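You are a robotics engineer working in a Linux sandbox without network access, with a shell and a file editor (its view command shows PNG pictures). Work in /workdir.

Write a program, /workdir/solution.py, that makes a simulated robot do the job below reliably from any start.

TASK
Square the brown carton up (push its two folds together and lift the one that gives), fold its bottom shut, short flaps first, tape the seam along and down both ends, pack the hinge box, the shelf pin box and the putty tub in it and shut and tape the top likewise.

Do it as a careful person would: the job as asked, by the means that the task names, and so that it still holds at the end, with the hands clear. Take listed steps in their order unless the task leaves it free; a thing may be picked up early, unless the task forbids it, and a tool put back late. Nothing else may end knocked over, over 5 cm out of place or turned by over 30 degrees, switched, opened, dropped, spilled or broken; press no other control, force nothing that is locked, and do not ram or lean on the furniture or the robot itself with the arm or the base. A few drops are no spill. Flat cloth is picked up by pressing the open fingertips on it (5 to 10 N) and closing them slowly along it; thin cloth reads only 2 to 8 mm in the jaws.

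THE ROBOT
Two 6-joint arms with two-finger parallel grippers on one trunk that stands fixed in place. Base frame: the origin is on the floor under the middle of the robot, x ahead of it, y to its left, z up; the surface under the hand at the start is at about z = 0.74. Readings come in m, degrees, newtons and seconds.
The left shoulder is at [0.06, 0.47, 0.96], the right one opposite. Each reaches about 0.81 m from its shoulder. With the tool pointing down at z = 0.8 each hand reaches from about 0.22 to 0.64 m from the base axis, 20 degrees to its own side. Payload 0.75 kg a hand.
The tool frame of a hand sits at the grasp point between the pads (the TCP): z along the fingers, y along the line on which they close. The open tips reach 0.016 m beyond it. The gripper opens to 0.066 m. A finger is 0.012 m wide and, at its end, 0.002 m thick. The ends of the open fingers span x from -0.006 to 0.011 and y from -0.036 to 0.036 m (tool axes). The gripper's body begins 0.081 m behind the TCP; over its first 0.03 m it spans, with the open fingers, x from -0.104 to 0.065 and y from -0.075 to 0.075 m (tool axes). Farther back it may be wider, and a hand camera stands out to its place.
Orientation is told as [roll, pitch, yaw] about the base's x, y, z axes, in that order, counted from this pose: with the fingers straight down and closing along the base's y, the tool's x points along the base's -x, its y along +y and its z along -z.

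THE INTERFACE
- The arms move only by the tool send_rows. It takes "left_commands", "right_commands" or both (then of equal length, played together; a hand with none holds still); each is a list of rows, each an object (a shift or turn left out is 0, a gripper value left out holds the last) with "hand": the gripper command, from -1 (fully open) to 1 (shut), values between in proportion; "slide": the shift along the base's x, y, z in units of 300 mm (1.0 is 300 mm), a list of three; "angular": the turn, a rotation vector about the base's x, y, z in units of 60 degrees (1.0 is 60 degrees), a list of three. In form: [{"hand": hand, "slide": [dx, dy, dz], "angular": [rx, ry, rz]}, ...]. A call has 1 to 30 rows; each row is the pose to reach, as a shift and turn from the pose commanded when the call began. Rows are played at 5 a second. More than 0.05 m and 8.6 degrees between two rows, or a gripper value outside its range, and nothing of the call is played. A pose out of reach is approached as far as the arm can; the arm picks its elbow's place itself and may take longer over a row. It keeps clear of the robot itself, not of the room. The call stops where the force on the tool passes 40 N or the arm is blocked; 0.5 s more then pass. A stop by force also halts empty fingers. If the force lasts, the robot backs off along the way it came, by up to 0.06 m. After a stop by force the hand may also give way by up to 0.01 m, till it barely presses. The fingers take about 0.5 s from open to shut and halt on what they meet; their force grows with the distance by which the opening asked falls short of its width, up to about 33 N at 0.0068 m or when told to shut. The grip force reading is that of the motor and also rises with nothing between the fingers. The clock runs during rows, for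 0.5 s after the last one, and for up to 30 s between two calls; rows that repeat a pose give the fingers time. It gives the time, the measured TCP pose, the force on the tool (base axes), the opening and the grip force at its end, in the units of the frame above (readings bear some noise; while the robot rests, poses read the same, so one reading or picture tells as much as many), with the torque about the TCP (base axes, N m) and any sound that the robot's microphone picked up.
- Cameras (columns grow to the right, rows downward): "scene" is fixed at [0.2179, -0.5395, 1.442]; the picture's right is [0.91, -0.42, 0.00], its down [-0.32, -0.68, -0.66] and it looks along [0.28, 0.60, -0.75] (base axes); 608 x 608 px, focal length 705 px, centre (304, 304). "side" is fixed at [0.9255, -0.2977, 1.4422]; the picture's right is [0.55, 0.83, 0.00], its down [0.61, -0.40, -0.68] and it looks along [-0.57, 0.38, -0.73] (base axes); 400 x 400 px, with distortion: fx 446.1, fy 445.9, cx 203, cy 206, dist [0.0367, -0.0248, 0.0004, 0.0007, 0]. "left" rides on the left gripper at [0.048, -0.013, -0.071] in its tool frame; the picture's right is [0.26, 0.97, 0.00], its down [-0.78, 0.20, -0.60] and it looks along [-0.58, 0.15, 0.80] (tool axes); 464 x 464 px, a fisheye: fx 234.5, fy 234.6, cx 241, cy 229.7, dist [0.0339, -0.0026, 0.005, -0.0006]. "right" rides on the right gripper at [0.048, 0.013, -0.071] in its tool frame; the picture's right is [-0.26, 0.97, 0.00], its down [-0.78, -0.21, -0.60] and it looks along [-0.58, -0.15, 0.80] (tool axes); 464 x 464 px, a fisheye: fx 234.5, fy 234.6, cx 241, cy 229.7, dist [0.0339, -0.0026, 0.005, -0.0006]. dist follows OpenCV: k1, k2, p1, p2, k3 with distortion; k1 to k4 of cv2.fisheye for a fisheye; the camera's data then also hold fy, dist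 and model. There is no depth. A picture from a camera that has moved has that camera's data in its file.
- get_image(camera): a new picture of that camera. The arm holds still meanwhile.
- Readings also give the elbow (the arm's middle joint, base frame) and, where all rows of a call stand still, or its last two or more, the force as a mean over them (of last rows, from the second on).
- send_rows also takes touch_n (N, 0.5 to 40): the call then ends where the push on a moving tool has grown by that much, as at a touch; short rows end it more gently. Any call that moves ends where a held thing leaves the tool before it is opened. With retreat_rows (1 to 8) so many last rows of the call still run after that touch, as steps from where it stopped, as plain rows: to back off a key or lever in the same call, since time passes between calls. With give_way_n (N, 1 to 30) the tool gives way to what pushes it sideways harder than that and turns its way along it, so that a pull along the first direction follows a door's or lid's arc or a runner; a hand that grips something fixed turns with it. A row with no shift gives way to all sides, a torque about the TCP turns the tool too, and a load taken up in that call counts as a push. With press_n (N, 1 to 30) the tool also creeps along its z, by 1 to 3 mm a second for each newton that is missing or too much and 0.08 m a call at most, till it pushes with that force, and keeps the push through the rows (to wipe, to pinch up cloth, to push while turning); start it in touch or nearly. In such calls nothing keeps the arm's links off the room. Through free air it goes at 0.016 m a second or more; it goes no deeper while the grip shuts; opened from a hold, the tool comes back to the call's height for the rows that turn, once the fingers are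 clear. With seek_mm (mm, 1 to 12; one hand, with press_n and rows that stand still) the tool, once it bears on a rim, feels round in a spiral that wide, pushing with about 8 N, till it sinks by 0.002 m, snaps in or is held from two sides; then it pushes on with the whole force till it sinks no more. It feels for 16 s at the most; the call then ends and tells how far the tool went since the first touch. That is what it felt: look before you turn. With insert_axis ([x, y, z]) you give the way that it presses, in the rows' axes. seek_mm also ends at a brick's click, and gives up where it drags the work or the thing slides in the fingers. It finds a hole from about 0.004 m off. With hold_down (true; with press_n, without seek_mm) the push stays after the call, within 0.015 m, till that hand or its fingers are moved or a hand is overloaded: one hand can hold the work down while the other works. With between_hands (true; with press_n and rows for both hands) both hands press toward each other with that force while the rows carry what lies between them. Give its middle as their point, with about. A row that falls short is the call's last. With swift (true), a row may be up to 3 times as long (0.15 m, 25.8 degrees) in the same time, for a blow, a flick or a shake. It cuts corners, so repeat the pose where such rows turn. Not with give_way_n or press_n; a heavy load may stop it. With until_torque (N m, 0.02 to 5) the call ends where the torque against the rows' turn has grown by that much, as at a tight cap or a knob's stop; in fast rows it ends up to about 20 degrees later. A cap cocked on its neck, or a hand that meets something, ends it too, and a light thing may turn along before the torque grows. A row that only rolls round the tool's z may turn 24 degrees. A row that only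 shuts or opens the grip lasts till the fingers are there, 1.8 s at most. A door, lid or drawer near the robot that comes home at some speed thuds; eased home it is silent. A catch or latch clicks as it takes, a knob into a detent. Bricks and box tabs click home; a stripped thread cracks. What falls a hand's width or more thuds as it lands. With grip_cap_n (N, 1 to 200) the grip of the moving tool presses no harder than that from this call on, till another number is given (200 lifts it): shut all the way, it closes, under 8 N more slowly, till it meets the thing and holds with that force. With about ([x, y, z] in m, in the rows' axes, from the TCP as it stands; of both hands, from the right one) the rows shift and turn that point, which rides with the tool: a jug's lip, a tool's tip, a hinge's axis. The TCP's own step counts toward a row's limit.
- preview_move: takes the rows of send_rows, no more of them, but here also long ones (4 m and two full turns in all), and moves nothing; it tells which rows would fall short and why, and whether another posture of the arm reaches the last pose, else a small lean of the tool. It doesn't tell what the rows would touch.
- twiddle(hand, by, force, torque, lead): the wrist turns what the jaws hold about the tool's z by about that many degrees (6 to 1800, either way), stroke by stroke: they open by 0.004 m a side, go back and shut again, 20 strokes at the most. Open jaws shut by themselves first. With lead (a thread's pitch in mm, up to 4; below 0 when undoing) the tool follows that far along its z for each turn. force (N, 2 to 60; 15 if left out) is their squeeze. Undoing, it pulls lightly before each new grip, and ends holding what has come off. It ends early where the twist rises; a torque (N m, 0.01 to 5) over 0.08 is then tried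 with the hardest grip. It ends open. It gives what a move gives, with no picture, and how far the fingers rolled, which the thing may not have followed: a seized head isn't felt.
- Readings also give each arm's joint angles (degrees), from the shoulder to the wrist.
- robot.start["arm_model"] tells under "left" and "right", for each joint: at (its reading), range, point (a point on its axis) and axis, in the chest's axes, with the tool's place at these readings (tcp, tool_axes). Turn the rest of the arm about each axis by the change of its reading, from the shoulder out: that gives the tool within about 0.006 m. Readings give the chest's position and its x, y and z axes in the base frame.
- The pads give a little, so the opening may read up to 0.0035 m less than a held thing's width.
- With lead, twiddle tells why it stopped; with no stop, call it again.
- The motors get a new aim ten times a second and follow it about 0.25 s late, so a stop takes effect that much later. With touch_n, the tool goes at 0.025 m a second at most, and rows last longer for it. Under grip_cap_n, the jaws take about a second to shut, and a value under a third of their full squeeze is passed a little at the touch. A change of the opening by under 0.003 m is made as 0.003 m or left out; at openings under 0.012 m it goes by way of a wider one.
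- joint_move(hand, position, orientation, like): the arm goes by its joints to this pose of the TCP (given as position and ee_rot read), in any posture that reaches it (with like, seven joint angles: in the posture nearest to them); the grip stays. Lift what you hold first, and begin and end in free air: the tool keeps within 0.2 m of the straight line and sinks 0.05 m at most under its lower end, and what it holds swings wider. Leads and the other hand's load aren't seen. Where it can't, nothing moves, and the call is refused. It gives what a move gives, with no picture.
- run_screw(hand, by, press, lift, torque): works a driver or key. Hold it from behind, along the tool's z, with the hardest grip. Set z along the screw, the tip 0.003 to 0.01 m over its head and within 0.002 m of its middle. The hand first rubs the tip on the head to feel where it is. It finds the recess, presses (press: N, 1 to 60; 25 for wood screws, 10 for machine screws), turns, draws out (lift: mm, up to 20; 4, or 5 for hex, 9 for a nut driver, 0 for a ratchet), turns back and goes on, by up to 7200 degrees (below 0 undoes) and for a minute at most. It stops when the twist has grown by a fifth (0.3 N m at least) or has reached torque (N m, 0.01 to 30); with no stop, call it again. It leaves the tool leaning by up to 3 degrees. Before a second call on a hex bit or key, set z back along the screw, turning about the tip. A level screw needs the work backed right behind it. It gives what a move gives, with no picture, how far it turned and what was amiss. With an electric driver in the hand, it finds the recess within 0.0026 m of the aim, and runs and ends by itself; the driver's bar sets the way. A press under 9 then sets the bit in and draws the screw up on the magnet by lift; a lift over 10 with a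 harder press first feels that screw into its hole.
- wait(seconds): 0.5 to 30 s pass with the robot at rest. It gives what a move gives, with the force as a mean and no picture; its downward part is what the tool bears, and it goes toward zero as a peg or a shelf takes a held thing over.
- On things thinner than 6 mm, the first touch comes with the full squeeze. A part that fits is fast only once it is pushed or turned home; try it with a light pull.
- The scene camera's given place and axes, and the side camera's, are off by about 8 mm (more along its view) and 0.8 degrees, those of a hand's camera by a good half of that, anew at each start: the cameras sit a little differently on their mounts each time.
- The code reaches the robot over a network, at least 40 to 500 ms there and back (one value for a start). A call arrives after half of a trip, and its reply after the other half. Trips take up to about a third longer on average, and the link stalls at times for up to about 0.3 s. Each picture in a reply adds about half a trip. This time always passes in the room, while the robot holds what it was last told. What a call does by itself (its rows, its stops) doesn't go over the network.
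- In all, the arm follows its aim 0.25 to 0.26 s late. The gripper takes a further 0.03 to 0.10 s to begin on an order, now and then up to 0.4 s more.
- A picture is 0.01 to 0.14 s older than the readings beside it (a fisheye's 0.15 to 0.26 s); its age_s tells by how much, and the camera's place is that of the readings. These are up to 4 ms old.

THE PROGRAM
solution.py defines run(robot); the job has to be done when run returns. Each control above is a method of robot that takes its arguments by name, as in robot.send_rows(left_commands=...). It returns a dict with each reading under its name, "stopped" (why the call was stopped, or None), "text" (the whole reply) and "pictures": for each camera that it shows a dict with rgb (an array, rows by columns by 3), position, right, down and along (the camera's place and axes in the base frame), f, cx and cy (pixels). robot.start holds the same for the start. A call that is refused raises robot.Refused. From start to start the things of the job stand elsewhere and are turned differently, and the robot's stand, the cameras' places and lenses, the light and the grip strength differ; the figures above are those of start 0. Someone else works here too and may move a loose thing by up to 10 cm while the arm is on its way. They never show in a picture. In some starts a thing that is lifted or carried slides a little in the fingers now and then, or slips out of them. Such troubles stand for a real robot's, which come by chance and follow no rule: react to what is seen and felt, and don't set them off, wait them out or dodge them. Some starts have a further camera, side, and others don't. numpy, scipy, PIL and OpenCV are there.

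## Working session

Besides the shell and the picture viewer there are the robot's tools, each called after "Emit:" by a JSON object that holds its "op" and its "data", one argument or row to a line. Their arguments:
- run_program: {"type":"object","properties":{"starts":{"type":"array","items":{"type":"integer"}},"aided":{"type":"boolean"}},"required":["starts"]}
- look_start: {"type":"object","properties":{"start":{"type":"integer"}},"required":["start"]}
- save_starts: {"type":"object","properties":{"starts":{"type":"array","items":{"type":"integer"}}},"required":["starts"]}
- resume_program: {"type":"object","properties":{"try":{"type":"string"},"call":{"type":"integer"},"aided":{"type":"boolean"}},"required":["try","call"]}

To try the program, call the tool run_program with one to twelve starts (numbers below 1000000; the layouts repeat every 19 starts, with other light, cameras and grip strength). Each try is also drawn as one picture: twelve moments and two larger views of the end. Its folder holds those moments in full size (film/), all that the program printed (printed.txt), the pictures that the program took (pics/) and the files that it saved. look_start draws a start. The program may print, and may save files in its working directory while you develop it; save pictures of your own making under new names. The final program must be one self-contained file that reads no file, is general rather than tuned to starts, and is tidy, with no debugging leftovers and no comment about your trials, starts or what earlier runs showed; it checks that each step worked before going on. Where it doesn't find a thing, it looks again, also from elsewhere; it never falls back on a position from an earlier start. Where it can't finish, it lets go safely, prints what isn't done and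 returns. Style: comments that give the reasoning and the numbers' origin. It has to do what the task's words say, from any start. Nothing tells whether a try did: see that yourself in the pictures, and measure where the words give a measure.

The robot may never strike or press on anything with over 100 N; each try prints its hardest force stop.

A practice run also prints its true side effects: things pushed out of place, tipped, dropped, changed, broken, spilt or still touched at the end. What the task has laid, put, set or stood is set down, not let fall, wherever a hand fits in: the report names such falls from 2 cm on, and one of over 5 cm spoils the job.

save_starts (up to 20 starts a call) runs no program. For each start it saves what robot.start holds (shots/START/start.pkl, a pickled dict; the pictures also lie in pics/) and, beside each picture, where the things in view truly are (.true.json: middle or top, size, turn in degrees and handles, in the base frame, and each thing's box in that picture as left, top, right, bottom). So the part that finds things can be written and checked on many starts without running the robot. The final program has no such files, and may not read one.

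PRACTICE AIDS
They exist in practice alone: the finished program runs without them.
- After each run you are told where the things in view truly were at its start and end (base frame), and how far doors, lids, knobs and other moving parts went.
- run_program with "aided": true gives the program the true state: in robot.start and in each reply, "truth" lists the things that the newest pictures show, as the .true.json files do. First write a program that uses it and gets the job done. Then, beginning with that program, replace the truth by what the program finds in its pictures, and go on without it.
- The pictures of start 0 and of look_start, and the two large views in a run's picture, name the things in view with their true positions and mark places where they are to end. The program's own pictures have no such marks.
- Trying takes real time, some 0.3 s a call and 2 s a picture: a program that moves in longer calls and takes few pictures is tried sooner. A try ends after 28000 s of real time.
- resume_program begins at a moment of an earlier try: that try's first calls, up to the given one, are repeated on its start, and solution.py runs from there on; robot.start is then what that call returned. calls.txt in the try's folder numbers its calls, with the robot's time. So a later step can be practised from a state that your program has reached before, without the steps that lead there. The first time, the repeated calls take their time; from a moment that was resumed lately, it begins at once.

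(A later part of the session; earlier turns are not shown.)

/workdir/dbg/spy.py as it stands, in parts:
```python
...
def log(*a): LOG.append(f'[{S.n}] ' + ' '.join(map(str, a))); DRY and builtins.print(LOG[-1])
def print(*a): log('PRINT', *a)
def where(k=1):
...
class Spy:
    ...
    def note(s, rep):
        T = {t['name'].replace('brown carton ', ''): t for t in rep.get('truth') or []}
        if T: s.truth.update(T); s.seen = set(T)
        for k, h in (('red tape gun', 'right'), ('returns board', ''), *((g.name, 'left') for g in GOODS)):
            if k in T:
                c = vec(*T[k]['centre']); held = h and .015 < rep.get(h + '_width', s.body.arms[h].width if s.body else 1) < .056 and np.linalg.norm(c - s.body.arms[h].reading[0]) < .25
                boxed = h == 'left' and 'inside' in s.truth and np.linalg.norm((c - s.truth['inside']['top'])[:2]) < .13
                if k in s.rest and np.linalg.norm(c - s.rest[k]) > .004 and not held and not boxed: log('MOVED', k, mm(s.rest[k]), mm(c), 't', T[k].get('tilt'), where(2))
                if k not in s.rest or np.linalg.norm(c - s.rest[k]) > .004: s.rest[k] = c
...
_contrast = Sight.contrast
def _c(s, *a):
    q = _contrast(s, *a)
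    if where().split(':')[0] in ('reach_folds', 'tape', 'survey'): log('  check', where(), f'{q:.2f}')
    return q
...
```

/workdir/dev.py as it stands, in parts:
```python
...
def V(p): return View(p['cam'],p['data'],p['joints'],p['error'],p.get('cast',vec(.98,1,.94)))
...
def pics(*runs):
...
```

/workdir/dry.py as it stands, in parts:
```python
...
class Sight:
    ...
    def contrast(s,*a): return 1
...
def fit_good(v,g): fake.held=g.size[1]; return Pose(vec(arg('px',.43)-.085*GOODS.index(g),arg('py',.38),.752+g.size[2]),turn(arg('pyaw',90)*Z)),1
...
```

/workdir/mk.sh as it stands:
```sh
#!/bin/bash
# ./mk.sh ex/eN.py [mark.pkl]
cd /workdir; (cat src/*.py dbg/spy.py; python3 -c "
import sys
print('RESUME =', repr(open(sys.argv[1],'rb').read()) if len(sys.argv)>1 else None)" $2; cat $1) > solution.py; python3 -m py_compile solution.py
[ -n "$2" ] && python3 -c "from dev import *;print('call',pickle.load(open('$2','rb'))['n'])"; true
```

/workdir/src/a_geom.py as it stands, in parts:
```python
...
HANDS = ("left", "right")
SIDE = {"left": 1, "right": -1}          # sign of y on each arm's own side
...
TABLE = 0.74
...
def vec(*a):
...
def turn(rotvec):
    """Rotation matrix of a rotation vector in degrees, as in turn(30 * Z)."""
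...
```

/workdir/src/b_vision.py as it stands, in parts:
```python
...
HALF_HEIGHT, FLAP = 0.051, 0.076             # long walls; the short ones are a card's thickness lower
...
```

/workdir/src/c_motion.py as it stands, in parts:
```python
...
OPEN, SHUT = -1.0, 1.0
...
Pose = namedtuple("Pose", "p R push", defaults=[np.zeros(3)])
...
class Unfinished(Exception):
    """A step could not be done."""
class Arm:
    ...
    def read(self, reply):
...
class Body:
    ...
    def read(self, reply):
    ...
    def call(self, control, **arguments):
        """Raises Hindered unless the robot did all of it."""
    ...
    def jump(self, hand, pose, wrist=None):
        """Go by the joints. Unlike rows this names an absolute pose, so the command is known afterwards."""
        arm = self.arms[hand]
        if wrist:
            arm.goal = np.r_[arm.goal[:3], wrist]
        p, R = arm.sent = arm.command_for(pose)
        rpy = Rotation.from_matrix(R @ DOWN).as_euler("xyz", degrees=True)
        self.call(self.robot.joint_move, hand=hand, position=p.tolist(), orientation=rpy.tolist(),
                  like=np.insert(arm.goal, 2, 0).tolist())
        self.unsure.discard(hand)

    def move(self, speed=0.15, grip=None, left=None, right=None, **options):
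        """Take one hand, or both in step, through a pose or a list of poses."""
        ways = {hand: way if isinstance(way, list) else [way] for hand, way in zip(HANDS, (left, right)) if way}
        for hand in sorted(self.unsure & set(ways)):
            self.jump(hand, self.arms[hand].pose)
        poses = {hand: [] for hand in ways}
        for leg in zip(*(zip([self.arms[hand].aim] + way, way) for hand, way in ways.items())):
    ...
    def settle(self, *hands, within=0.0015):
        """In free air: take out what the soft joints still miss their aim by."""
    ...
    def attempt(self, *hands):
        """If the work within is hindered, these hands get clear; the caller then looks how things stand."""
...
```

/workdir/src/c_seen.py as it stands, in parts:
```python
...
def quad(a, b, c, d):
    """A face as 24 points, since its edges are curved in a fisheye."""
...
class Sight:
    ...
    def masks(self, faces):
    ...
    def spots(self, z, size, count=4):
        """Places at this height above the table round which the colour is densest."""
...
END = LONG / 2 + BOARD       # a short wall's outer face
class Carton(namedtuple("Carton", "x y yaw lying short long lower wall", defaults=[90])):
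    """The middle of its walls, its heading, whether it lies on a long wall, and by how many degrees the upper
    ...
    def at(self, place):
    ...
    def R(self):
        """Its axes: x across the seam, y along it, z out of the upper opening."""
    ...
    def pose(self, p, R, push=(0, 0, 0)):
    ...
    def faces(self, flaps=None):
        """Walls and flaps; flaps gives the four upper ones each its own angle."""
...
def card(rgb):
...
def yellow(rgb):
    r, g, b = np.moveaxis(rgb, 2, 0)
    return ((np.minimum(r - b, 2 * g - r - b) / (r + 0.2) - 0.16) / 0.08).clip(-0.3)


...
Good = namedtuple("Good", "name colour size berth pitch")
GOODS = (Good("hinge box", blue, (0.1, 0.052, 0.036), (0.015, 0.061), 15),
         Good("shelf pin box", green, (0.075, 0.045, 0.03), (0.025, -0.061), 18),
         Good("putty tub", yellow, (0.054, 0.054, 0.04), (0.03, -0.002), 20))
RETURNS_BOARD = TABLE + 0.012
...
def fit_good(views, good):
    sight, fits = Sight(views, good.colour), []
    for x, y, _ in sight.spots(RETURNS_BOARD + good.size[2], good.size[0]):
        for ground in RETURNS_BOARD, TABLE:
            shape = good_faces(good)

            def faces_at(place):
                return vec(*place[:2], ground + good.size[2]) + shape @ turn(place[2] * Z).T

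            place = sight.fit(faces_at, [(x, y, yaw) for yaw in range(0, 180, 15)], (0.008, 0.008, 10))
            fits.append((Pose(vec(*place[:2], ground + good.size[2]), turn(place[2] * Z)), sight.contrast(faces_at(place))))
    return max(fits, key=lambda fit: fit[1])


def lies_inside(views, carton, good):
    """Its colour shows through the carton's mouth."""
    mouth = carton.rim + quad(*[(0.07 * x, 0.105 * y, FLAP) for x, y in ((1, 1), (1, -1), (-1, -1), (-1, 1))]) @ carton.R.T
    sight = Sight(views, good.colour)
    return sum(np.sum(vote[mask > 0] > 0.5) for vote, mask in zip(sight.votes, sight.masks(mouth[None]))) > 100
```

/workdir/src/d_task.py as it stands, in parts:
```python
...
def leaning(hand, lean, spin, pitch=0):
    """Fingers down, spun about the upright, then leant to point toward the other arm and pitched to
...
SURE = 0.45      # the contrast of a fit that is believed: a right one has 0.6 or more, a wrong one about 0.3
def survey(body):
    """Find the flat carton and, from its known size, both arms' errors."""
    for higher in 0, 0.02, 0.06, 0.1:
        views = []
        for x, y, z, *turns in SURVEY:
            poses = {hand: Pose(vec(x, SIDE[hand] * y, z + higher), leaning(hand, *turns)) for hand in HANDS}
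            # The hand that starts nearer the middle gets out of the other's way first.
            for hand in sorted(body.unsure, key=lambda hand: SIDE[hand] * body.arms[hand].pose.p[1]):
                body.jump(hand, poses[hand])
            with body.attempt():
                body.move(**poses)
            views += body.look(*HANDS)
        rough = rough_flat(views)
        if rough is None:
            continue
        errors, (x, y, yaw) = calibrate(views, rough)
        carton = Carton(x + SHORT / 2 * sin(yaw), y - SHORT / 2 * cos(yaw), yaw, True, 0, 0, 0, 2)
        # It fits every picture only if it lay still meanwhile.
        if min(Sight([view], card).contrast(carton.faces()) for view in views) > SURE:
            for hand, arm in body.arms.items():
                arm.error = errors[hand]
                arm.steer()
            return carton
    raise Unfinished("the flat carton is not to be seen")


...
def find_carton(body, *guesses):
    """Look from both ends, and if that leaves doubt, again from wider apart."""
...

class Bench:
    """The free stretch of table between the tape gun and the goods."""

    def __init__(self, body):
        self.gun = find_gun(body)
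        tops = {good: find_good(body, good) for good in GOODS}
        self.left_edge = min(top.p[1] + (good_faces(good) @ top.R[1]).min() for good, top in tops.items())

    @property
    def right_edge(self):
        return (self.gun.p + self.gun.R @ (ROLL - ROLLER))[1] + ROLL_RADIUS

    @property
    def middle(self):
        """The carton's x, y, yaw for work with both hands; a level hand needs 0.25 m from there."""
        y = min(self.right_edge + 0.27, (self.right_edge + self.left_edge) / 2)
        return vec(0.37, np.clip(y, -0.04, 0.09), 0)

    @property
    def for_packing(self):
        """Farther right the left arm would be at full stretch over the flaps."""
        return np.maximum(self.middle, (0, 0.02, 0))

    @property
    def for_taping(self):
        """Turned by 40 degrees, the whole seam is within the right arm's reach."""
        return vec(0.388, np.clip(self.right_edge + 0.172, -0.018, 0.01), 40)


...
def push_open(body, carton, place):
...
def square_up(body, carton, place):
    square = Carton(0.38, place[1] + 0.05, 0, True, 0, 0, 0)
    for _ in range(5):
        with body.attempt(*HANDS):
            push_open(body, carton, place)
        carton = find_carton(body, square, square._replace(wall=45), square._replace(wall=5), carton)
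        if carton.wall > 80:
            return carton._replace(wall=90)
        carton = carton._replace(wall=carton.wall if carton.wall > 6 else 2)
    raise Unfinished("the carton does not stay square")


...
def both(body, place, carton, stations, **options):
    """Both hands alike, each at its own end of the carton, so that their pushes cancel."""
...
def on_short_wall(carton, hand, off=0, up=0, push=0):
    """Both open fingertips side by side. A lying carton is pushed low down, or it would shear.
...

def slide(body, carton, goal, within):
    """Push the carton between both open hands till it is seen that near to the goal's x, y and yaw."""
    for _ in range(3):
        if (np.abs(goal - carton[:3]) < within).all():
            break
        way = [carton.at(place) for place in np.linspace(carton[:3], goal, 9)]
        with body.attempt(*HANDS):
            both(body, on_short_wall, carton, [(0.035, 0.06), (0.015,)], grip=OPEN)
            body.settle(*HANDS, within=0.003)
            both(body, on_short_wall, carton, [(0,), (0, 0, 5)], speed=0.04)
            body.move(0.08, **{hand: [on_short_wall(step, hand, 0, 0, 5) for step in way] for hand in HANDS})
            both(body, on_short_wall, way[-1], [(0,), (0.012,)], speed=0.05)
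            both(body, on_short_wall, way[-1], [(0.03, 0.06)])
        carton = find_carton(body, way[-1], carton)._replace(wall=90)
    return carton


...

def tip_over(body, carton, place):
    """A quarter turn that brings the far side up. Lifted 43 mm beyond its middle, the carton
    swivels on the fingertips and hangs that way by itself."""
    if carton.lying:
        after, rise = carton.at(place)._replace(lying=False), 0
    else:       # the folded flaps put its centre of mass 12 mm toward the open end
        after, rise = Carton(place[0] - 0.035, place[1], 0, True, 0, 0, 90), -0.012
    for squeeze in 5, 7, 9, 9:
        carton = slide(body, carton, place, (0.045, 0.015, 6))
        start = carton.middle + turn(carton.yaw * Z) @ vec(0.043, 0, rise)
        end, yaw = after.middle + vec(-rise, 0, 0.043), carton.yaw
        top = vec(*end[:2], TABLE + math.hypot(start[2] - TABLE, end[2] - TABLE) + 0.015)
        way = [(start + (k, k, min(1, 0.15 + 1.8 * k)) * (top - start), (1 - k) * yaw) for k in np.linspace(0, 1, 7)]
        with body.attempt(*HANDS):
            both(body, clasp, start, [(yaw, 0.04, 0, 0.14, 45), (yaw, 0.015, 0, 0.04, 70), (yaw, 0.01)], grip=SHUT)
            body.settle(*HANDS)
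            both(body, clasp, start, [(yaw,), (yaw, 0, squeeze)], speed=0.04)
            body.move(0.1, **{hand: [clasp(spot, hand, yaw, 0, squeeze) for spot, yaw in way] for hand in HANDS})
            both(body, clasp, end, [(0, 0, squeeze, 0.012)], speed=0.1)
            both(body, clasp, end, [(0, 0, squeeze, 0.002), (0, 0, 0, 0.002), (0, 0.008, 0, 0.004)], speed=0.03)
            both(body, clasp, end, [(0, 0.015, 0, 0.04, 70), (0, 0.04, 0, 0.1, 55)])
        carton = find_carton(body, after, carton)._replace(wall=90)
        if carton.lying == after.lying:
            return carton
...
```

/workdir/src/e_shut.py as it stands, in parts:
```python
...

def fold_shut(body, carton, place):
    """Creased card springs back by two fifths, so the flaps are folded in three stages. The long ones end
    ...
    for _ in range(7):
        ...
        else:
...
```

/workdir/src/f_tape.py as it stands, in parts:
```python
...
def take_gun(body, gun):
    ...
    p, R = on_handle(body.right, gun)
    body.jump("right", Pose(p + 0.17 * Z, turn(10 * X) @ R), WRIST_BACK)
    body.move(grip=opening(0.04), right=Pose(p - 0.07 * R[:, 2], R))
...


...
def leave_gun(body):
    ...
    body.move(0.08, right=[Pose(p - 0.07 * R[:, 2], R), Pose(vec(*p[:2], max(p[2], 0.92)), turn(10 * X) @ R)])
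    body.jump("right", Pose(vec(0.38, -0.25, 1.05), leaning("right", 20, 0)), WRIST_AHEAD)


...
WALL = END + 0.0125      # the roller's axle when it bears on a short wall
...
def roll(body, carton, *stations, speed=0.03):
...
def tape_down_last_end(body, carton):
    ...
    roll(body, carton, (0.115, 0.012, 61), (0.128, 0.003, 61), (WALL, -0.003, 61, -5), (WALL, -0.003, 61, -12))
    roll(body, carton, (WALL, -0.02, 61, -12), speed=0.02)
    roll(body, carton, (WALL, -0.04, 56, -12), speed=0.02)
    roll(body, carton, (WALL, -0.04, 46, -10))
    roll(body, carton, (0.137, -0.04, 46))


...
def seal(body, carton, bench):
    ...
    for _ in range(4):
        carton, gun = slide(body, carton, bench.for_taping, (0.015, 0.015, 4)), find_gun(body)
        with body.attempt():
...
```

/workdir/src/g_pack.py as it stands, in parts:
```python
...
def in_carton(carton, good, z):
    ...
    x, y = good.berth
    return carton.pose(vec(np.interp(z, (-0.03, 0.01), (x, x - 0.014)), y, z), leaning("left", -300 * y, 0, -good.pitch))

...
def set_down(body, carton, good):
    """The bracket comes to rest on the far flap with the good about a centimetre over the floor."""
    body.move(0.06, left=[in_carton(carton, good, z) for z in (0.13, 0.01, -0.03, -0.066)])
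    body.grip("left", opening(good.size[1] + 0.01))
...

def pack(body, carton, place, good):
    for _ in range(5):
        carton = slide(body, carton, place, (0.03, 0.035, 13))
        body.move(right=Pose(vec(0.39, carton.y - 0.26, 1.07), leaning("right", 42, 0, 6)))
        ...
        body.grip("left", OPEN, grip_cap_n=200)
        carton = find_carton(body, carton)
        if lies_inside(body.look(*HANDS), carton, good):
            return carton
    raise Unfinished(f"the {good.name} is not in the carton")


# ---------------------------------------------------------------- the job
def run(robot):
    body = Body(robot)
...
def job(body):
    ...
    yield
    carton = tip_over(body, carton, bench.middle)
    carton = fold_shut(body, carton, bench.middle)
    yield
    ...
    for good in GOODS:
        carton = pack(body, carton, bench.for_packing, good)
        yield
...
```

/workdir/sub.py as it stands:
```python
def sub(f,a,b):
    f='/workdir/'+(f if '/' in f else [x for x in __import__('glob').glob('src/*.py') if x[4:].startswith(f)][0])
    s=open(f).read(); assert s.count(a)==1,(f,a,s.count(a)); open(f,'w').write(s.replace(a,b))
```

View /workdir/v/a.png

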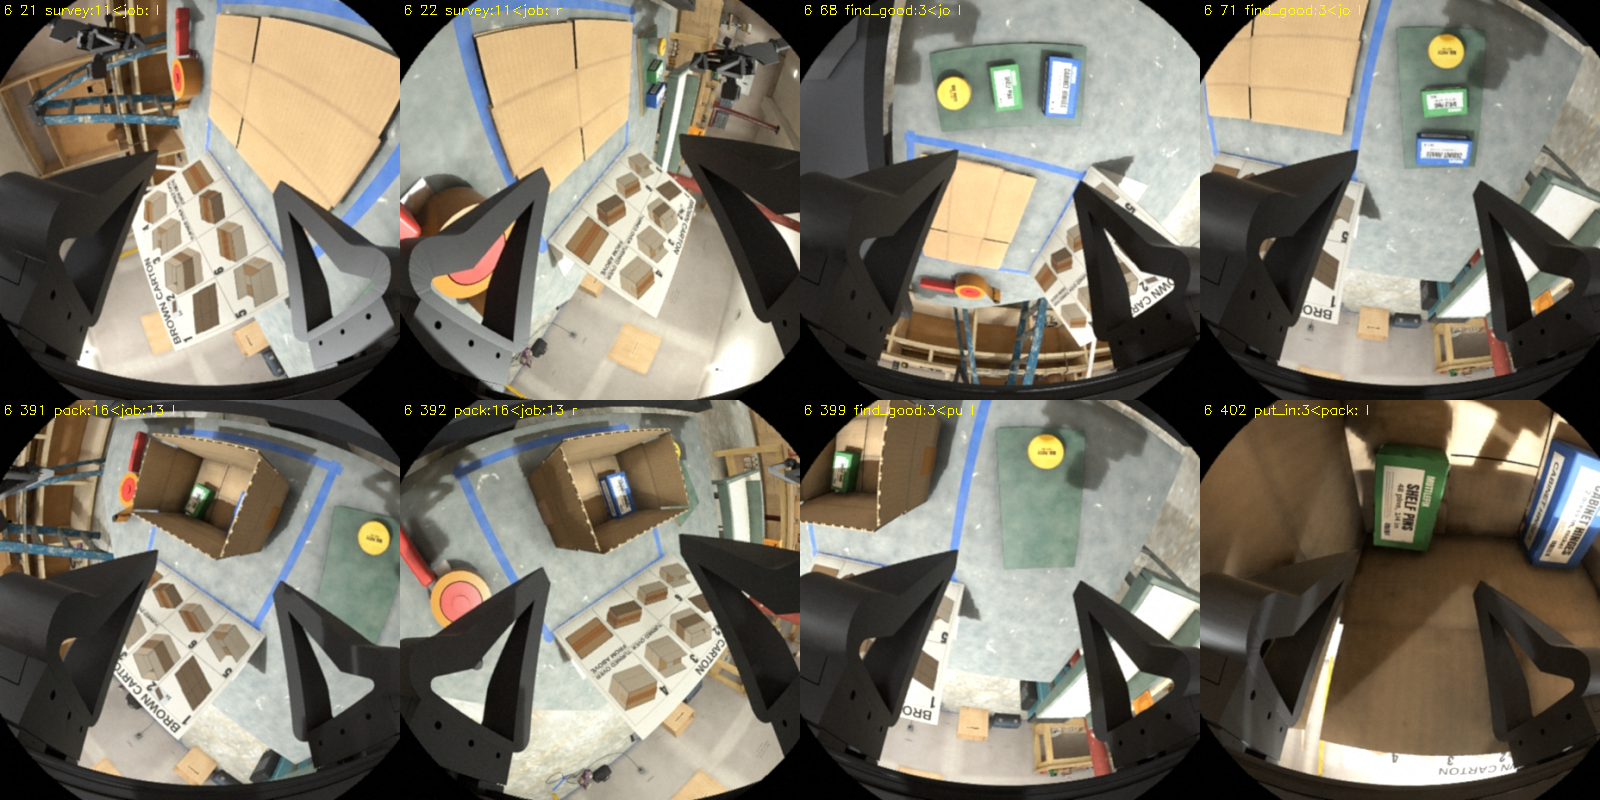

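```bash
cd /workdir && python3 calls.py 053_start6 348 358 hinge | cut -d' ' -f1-8,16- ; python3 calls.py 053_start6 372 386 shelf | cut -d' ' -f1-8,16-
```

```text
348 L(477 401 801)e(-1 1 1)F(1 -0 2)w66 hinge box=(482 405 770)y-76t0  
349 L(479 400 801)e(1 0 -0)F(-5 1 0)w66 hinge box=(482 405 770)y-76t0  
350 L(478 399 780)e(-0 -1 -0)F(1 1 2)w66 hinge box=(482 405 770)y-76t0  
351 L(477 400 779)e(-0 -0 -2)F(1 1 4)w51 hinge box=(483 405 770)y-76t0  
352 L(369 120 972)e(-3 -0 -2)F(-4 7 -3)w51 hinge box=(369 122 963)y3t18  
353 L(371 121 974)e(-0 0 0)F(-4 7 -3)w51 hinge box=(371 123 966)y4t18  
354 L(392 115 792)e(7 -5 14)F(-2 3 16)w51 hinge box=(392 117 783)y5t16  
355 L(393 115 791)e(7 -5 14)F(-3 3 15)w59 hinge box=(394 126 765)y0t0  
356 L(371 119 969)e(-1 -1 -5)F(0 -1 -4)w59 hinge box=(392 125 765)y0t0  
357 L(371 119 973)e(-0 -1 -1)F(4 -6 0)w66 hinge box=(392 125 765)y0t0  
358 L(390 251 1069)e(-0 2 -1)F(7 -2 1)w66 hinge box=(392 125 765)y0t0  
372 L(392 374 796)e(0 1 1)F(1 -0 2)w66 shelf pin=(396 378 767)y-68t0  
373 L(394 373 795)e(2 0 0)F(-4 1 0)w66 shelf pin=(396 378 767)y-68t0  
374 L(391 373 795)e(-1 -1 -0)F(-3 0 0)w66 shelf pin=(396 378 767)y-68t0  
375 L(391 373 776)e(-1 -1 1)F(1 -0 2)w66 shelf pin=(396 378 767)y-68t0  
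376 L(390 372 774)e(-2 -1 -1)F(1 -1 0)w44 shelf pin=(395 377 767)y-68t0  
377 L(371 0 971)e(-3 1 -3)F(-4 6 -3)w44 shelf pin=(371 -1 964)y-6t17  
378 L(373 -1 972)e(-1 -0 -2)F(-3 3 -2)w44 shelf pin=(373 -3 965)y-6t17  
379 L(374 -3 973)e(-0 -2 -0)F(1 -3 -2)w44 shelf pin=(374 -5 966)y-6t18  
380 L(374 0 969)e(-0 1 -5)F(4 -8 -1)w44 shelf pin=(374 -1 961)y-6t17  
381 L(375 -0 973)e(1 1 -1)F(0 -1 -4)w44 shelf pin=(374 -2 966)y-6t17  
382 L(397 -1 791)e(9 -0 13)F(-2 3 14)w44 shelf pin=(396 -3 784)y-7t18  
383 L(398 -1 791)e(10 -0 13)F(2 -2 0)w53 shelf pin=(398 -7 762)y-10t0  
384 L(372 -2 968)e(-2 -1 -5)F(0 -1 -4)w53 shelf pin=(397 -7 762)y-10t0  
385 L(373 -1 970)e(-1 -0 -4)F(3 -4 -2)w66 shelf pin=(397 -7 762)y-10t0  
386 L(389 251 1069)e(-1 1 -1)F(2 -0 -3)w66 shelf pin=(397 -7 762)y-10t0  
```

```bash
cd /workdir && python3 - <<'E'
from sub import sub
s=open('src/d_task.py').read()
i=s.index('def slide(body'); j=s.index('def tip_over')
s=s[:i]+'''def shove(body, carton, goal):
    """Turn the carton square, push it along y and turn it to the goal's yaw. One thing at a time:
    the fingers' sides are slick, so nothing would keep it from drifting across them."""
    way = [carton._replace(yaw=yaw) for yaw in np.linspace(carton.yaw, 0, 5)]
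    way += [goal._replace(yaw=yaw) for yaw in np.linspace(0, goal.yaw, 5)]
    both(body, on_short_wall, carton, [(0.035, 0.06), (0.015,)], grip=OPEN)
    body.settle(*HANDS, within=0.003)
    both(body, on_short_wall, carton, [(0,), (0, 0, 5)], speed=0.04)
    body.move(0.08, **{hand: [on_short_wall(step, hand, 0, 0, 5) for step in way] for hand in HANDS})
    both(body, on_short_wall, goal, [(0,), (0.012,)], speed=0.05)
    both(body, on_short_wall, goal, [(0.03, 0.06)])


def clasp(spot, hand, yaw, off=0, squeeze=0, up=0, lean=80):
    """The shut fingertips end-on against a short wall: only their ends grip on card."""
    s, frame = SIDE[hand], turn(yaw * Z)
    return Pose(spot + frame @ vec(0, s * (END + off), up), frame @ leaning(hand, lean, -75), -s * squeeze * frame @ Y)


def carry(body, way, squeeze):
    """Clasp the carton between both hands and take it along a way of (point between the tips, yaw)."""
    (start, yaw), (end, _) = way[0], way[-1]
    both(body, clasp, start, [(yaw, 0.04, 0, 0.14, 45), (yaw, 0.015, 0, 0.04, 70), (yaw, 0.01)], grip=SHUT)
    body.settle(*HANDS)
    both(body, clasp, start, [(yaw,), (yaw, 0, squeeze)], speed=0.04)
    body.move(0.1, **{hand: [clasp(spot, hand, yaw, 0, squeeze) for spot, yaw in way[1:-1]] for hand in HANDS})
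    both(body, clasp, end, [(0, 0, squeeze), (0,), (0, 0.008, 0, 0.002)], speed=0.03)
    both(body, clasp, end, [(0, 0.015, 0, 0.04, 70), (0, 0.04, 0, 0.1, 55)])


def drag(body, carton, goal):
    steps = [carton.at(place) for place in np.linspace(carton[:3], goal[:3], 8)]
    carry(body, [(step.middle + 0.035 * step.R[:, 2], step.yaw) for step in steps], 6)


def shift(body, carton, bench, goal, within):
    """Move the carton over the table till it is seen that near to the goal's x, y and yaw."""
    for _ in range(5):
        off = np.abs(goal - carton[:3]) > within
        if not off.any():
            break
        # Along x it has to be dragged, for which there is room only in the middle.
        if off[0] and abs(carton.y - bench.middle[1]) < 0.02 and abs(carton.yaw) < 10:
            means, hoped = drag, carton.at(bench.middle)
        else:
            means, hoped = shove, carton.at(bench.middle if off[0] else goal)._replace(x=carton.x)
        with body.attempt(*HANDS):
            means(body, carton, hoped)
        carton = carton.at(find_carton(body, hoped, carton)[:3])
    return carton


'''+s[j:]
i=s.index('def tip_over')
s=s[:i]+'''def tip_over(body, carton, bench):
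    """A quarter turn that brings the far side up. Lifted 43 mm beyond its middle, the carton
    swivels on the fingertips and hangs that way by itself."""
    if carton.lying:
        after, rise = carton.at(bench.middle)._replace(lying=False), 0
    else:       # the folded flaps put its centre of mass 12 mm toward the open end
        after, rise = Carton(*(bench.middle - 0.04 * X), True, 0, 0, 90), -0.012
    for squeeze in 5, 7, 9, 9:
        carton = shift(body, carton, bench, bench.middle, (0.06, 0.015, 6))
        start = carton.middle + turn(carton.yaw * Z) @ vec(0.043, 0, rise)
        end = after.middle + vec(-rise, 0, 0.043)
        # So high that the corner on which it rolls just leaves the table.
        top = vec(*end[:2], TABLE + math.hypot(start[2] - TABLE, end[2] - TABLE) + 0.015)
        up = [(start + (k, k, min(1, 0.15 + 1.8 * k)) * (top - start), (1 - k) * carton.yaw) for k in np.linspace(0, 1, 7)]
        with body.attempt(*HANDS):
            carry(body, [(start, carton.yaw), *up, (end + 0.012 * Z, 0), (end + 0.002 * Z, 0)], squeeze)
        carton = find_carton(body, after, carton)._replace(wall=90)
        if carton.lying == after.lying:
            return carton
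    raise Unfinished("the carton does not turn over")


'''
open('src/d_task.py','w').write(s)
sub('d_','return vec(0.37, np.clip(y','return vec(WORK_X, np.clip(y')
sub('d_','vec(0.388, np.clip','vec(WORK_X, np.clip')
sub('d_','class Bench:','WORK_X = 0.376      # midway between the robot\'s base plate and the placard\n\n\nclass Bench:')
sub('d_','''    for _ in range(5):
        with body.attempt(*HANDS):
            push_open(body, carton, place)
        carton = find_carton(body, square, square._replace(wall=45), square._replace(wall=5), carton)
        if carton.wall > 80:
            return carton._replace(wall=90)
        carton = carton._replace(wall=carton.wall if carton.wall > 6 else 2)
''','''    carton = find_carton(body, carton)
    for _ in range(5):
        with body.attempt(*HANDS):
            push_open(body, carton._replace(wall=carton.wall if carton.wall > 6 else 2), place)
        carton = find_carton(body, square, square._replace(wall=45), square._replace(wall=5), carton)
        if carton.wall > 80:
            return carton._replace(wall=90)
''')
sub('d_','if min(Sight([view], card).contrast(carton.faces()) for view in views) > SURE:','if min(Sight(pair, card).contrast(carton.faces(), 6) for pair in zip(views[::2], views[1::2])) > SURE:')
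sub('e_','def fold_shut(body, carton, place):','def fold_shut(body, carton, bench):')
sub('e_','slide(body, carton, place, (0.03, 0.035, 13))','shift(body, carton, bench, bench.middle, (0.03, 0.035, 13))')
sub('f_','slide(body, carton, bench.for_taping, (0.015, 0.015, 4))','shift(body, carton, bench, bench.for_taping, (0.022, 0.018, 4))')
sub('f_','''    roll(body, carton, (WALL, -0.02, 61, -12), speed=0.02)
    roll(body, carton, (WALL, -0.04, 56, -12), speed=0.02)
    roll(body, carton, (WALL, -0.04, 46, -10))
    roll(body, carton, (0.137, -0.04, 46))''','''    roll(body, carton, (WALL, -0.018, 60, -12), speed=0.02)
    roll(body, carton, (WALL, -0.034, 55, -12), speed=0.02)
    roll(body, carton, (WALL, -0.034, 45, -10))
    roll(body, carton, (0.137, -0.034, 45))''')
sub('g_','def pack(body, carton, place, good):','def pack(body, carton, bench, good):')
sub('g_','slide(body, carton, place, (0.03, 0.035, 13))','shift(body, carton, bench, bench.for_packing, (0.03, 0.035, 13))')
sub('g_','pack(body, carton, bench.for_packing, good)','pack(body, carton, bench, good)')
s=open('src/g_pack.py').read().replace('tip_over(body, carton, bench.middle)','tip_over(body, carton, bench)').replace('fold_shut(body, carton, bench.middle)','fold_shut(body, carton, bench)')
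open('src/g_pack.py','w').write(s)
sub('g_','-300 * y','-280 * y')
sub('g_','(0.13, 0.01, -0.03, -0.066)])','(0.13, 0.01, -0.03, 0.13 * abs(good.berth[1]) - 0.072)])')
sub('c_seen','''(0.015, 0.061), 15),
         Good("shelf pin box", green, (0.075, 0.045, 0.03), (0.025, -0.061), 18),
         Good("putty tub", yellow, (0.054, 0.054, 0.04), (0.03, -0.002), 20))''','''(0.017, 0.055), 17),
         Good("shelf pin box", green, (0.075, 0.045, 0.03), (0.025, -0.001), 18),
         Good("putty tub", yellow, (0.054, 0.054, 0.04), (0.028, -0.06), 19))''')
sub('c_seen','sight.spots(RETURNS_BOARD + good.size[2], good.size[0])','sight.spots(RETURNS_BOARD + good.size[2], good.size[0], 14)')
sub('c_seen','''(0.07 * x, 0.105 * y, FLAP)''','''(0.065 * x, 0.095 * y, FLAP)''')
sub('c_seen','''    sight = Sight(views, good.colour)
    return sum''','''    sight = Sight(views, lambda rgb: good.colour(rgb / np.maximum(rgb.max(2, keepdims=True), 0.2)))      # it is shady there
    return sum''')
sub('c_motion','''        self.call(self.robot.joint_move, hand=hand, position=p.tolist(), orientation=rpy.tolist(),
                  like=np.insert(arm.goal, 2, 0).tolist())
        self.unsure.discard(hand)''','''        self.call(self.robot.joint_move, hand=hand, position=p.tolist(), orientation=rpy.tolist(),
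                  like=np.insert(arm.goal, 2, 0).tolist())
        self.unsure.discard(hand)

    def swing_wrist(self, hand, pose, wrist):
        """Into the posture nearest to these wrist angles. The robot doesn't always find a way at once."""
        for higher in 0.01, 0.02, 0.04:
            with suppress(Hindered):
                return self.jump(hand, pose._replace(p=pose.p + higher * Z), wrist)
        return self.jump(hand, pose, wrist)''')
sub('f_','body.jump("right", Pose(p + 0.17','body.swing_wrist("right", Pose(p + 0.16')
sub('f_','body.jump("right", Pose(vec(0.38, -0.25, 1.05)','body.swing_wrist("right", Pose(vec(0.38, -0.25, 1.04)')
E
cat > t15.py <<'E'
from dev import *
P=[p for D,p in pics('053_start6')]
for a,b in zip(P,P[1:]):
    if a['tag'].startswith('pack:') and a['cam']=='left':
        t=a['truth']['inside']; c=Carton(t['top'][0]-.005,t['top'][1],t['yaw']-90,False,0,0,90); views=[V(a),V(b)]
        mouth = c.rim + quad(*[(0.065 * x, 0.095 * y, FLAP) for x, y in ((1, 1), (1, -1), (-1, -1), (-1, 1))]) @ c.R.T
        o=[]
        for good in GOODS:
            sight = Sight(views, lambda rgb: good.colour(rgb / np.maximum(rgb.max(2, keepdims=True), 0.2)))
            o.append([int(np.sum(vote[mask > 0] > 0.5)) for vote, mask in zip(sight.votes, sight.masks(mouth[None]))])
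        print(a['n'],o)
p=[p for p in P if p['n']==68][0]; t=time.time(); print(fit_good([V(p)],GOODS[0]),time.time()-t)
E
python3 t15.py; ./mk.sh ex/none.py && python3 dry.py y=-.07 gap=.25 | grep "tape_\|EXC\|time\|shove\|drag"
```

```text
363 [[0, 569], [0, 0], [0, 0]]
391 [[0, 559], [320, 0], [356, 0]]
415 [[85, 465], [222, 0], [154, 0]]
437 [[475, 334], [226, 0], [159, 0]]
468 [[495, 243], [250, 0], [253, 0]]
488 [[483, 241], [242, 0], [277, 0]]
(Pose(p=array([0.48, 0.4 , 0.79]), R=array([[-0.23, -0.97,  0.  ],
       [ 0.97, -0.23,  0.  ],
       [ 0.  ,  0.  ,  1.  ]]), push=array([0., 0., 0.])), np.float32(0.80995023)) 0.8101673126220703
<128> shove:8<shift:12 Rcam/carton 2, Rrail/carton 3
<129> shove:9<shift:12 Rrail/carton 3, Rcam/carton 2
<170> shove:8<shift:12 Lrail/carton 2, Lcam/carton 4
<171> shove:9<shift:12 Lrail/carton 2, Lcam/carton 4
time 684 calls 239
```

```bash
cd /workdir && python3 - <<'E'
from sub import sub
sub('c_seen','np.minimum(r - b, 2 * g - r - b) / (r + 0.2)','np.min([r - b, 2 * g - r - b, 3 * r - 2.5 * g], 0) / (r + 0.2)')
sub('dbg/spy.py',"def _c(s, *a):\n    q = _contrast(s, *a)\n    if where().split(':')[0] in ('reach_folds', 'tape', 'survey')","def _c(s, *a):\n    q = _contrast(s, *a)\n    if q < .62 and where().split(':')[0] in ('reach_folds', 'tape', 'survey')")
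sub('dbg/spy.py',"np.linalg.norm(c - s.body.arms[h].reading[0]) < .25","(h == 'right' or np.linalg.norm(c - s.body.arms[h].reading[0]) < .25)")
E
python3 t15.py | head -3; ./mk.sh ex/none.py; cat > lg.sh <<'E'
#!/bin/bash
# ./lg.sh RUN : short logs (drops good-looking vision lines)
for d in /workdir/runs/$1*; do echo "== $d"; python3 - $d/log.txt <<'P'
import sys,re
rolls=[]
for l in open(sys.argv[1]):
    l=l.rstrip(); q=re.search(r' q(-?[\d.]+)',l); e=re.search(r'err\(([^)]*)\)',l)
    if '  roll' in l:
        m=re.match(r'\[\d+\]\s+roll \(.*?\) (\(.*?\)) (-?\d+) slip.*? F \(.*?\)(.*)',l); rolls.append(m[1]+m[2]+m[3].replace('rip','r').replace(',','').replace(' ','')); continue
    if rolls: print('  rolls',*rolls); rolls=[]
    if 'Done:' in l: continue
    if q and float(q[1])>.6 and (not e or max(abs(float(x)) for x in e[1].split())<8) and re.search('find_g|put_in|take_gun|pack:',l): continue
    print(l[:170])
P
done
E
chmod +x lg.sh
```

```text
363 [[0, 569], [0, 0], [0, 0]]
391 [[0, 559], [320, 0], [163, 0]]
415 [[85, 465], [222, 0], [65, 0]]
```

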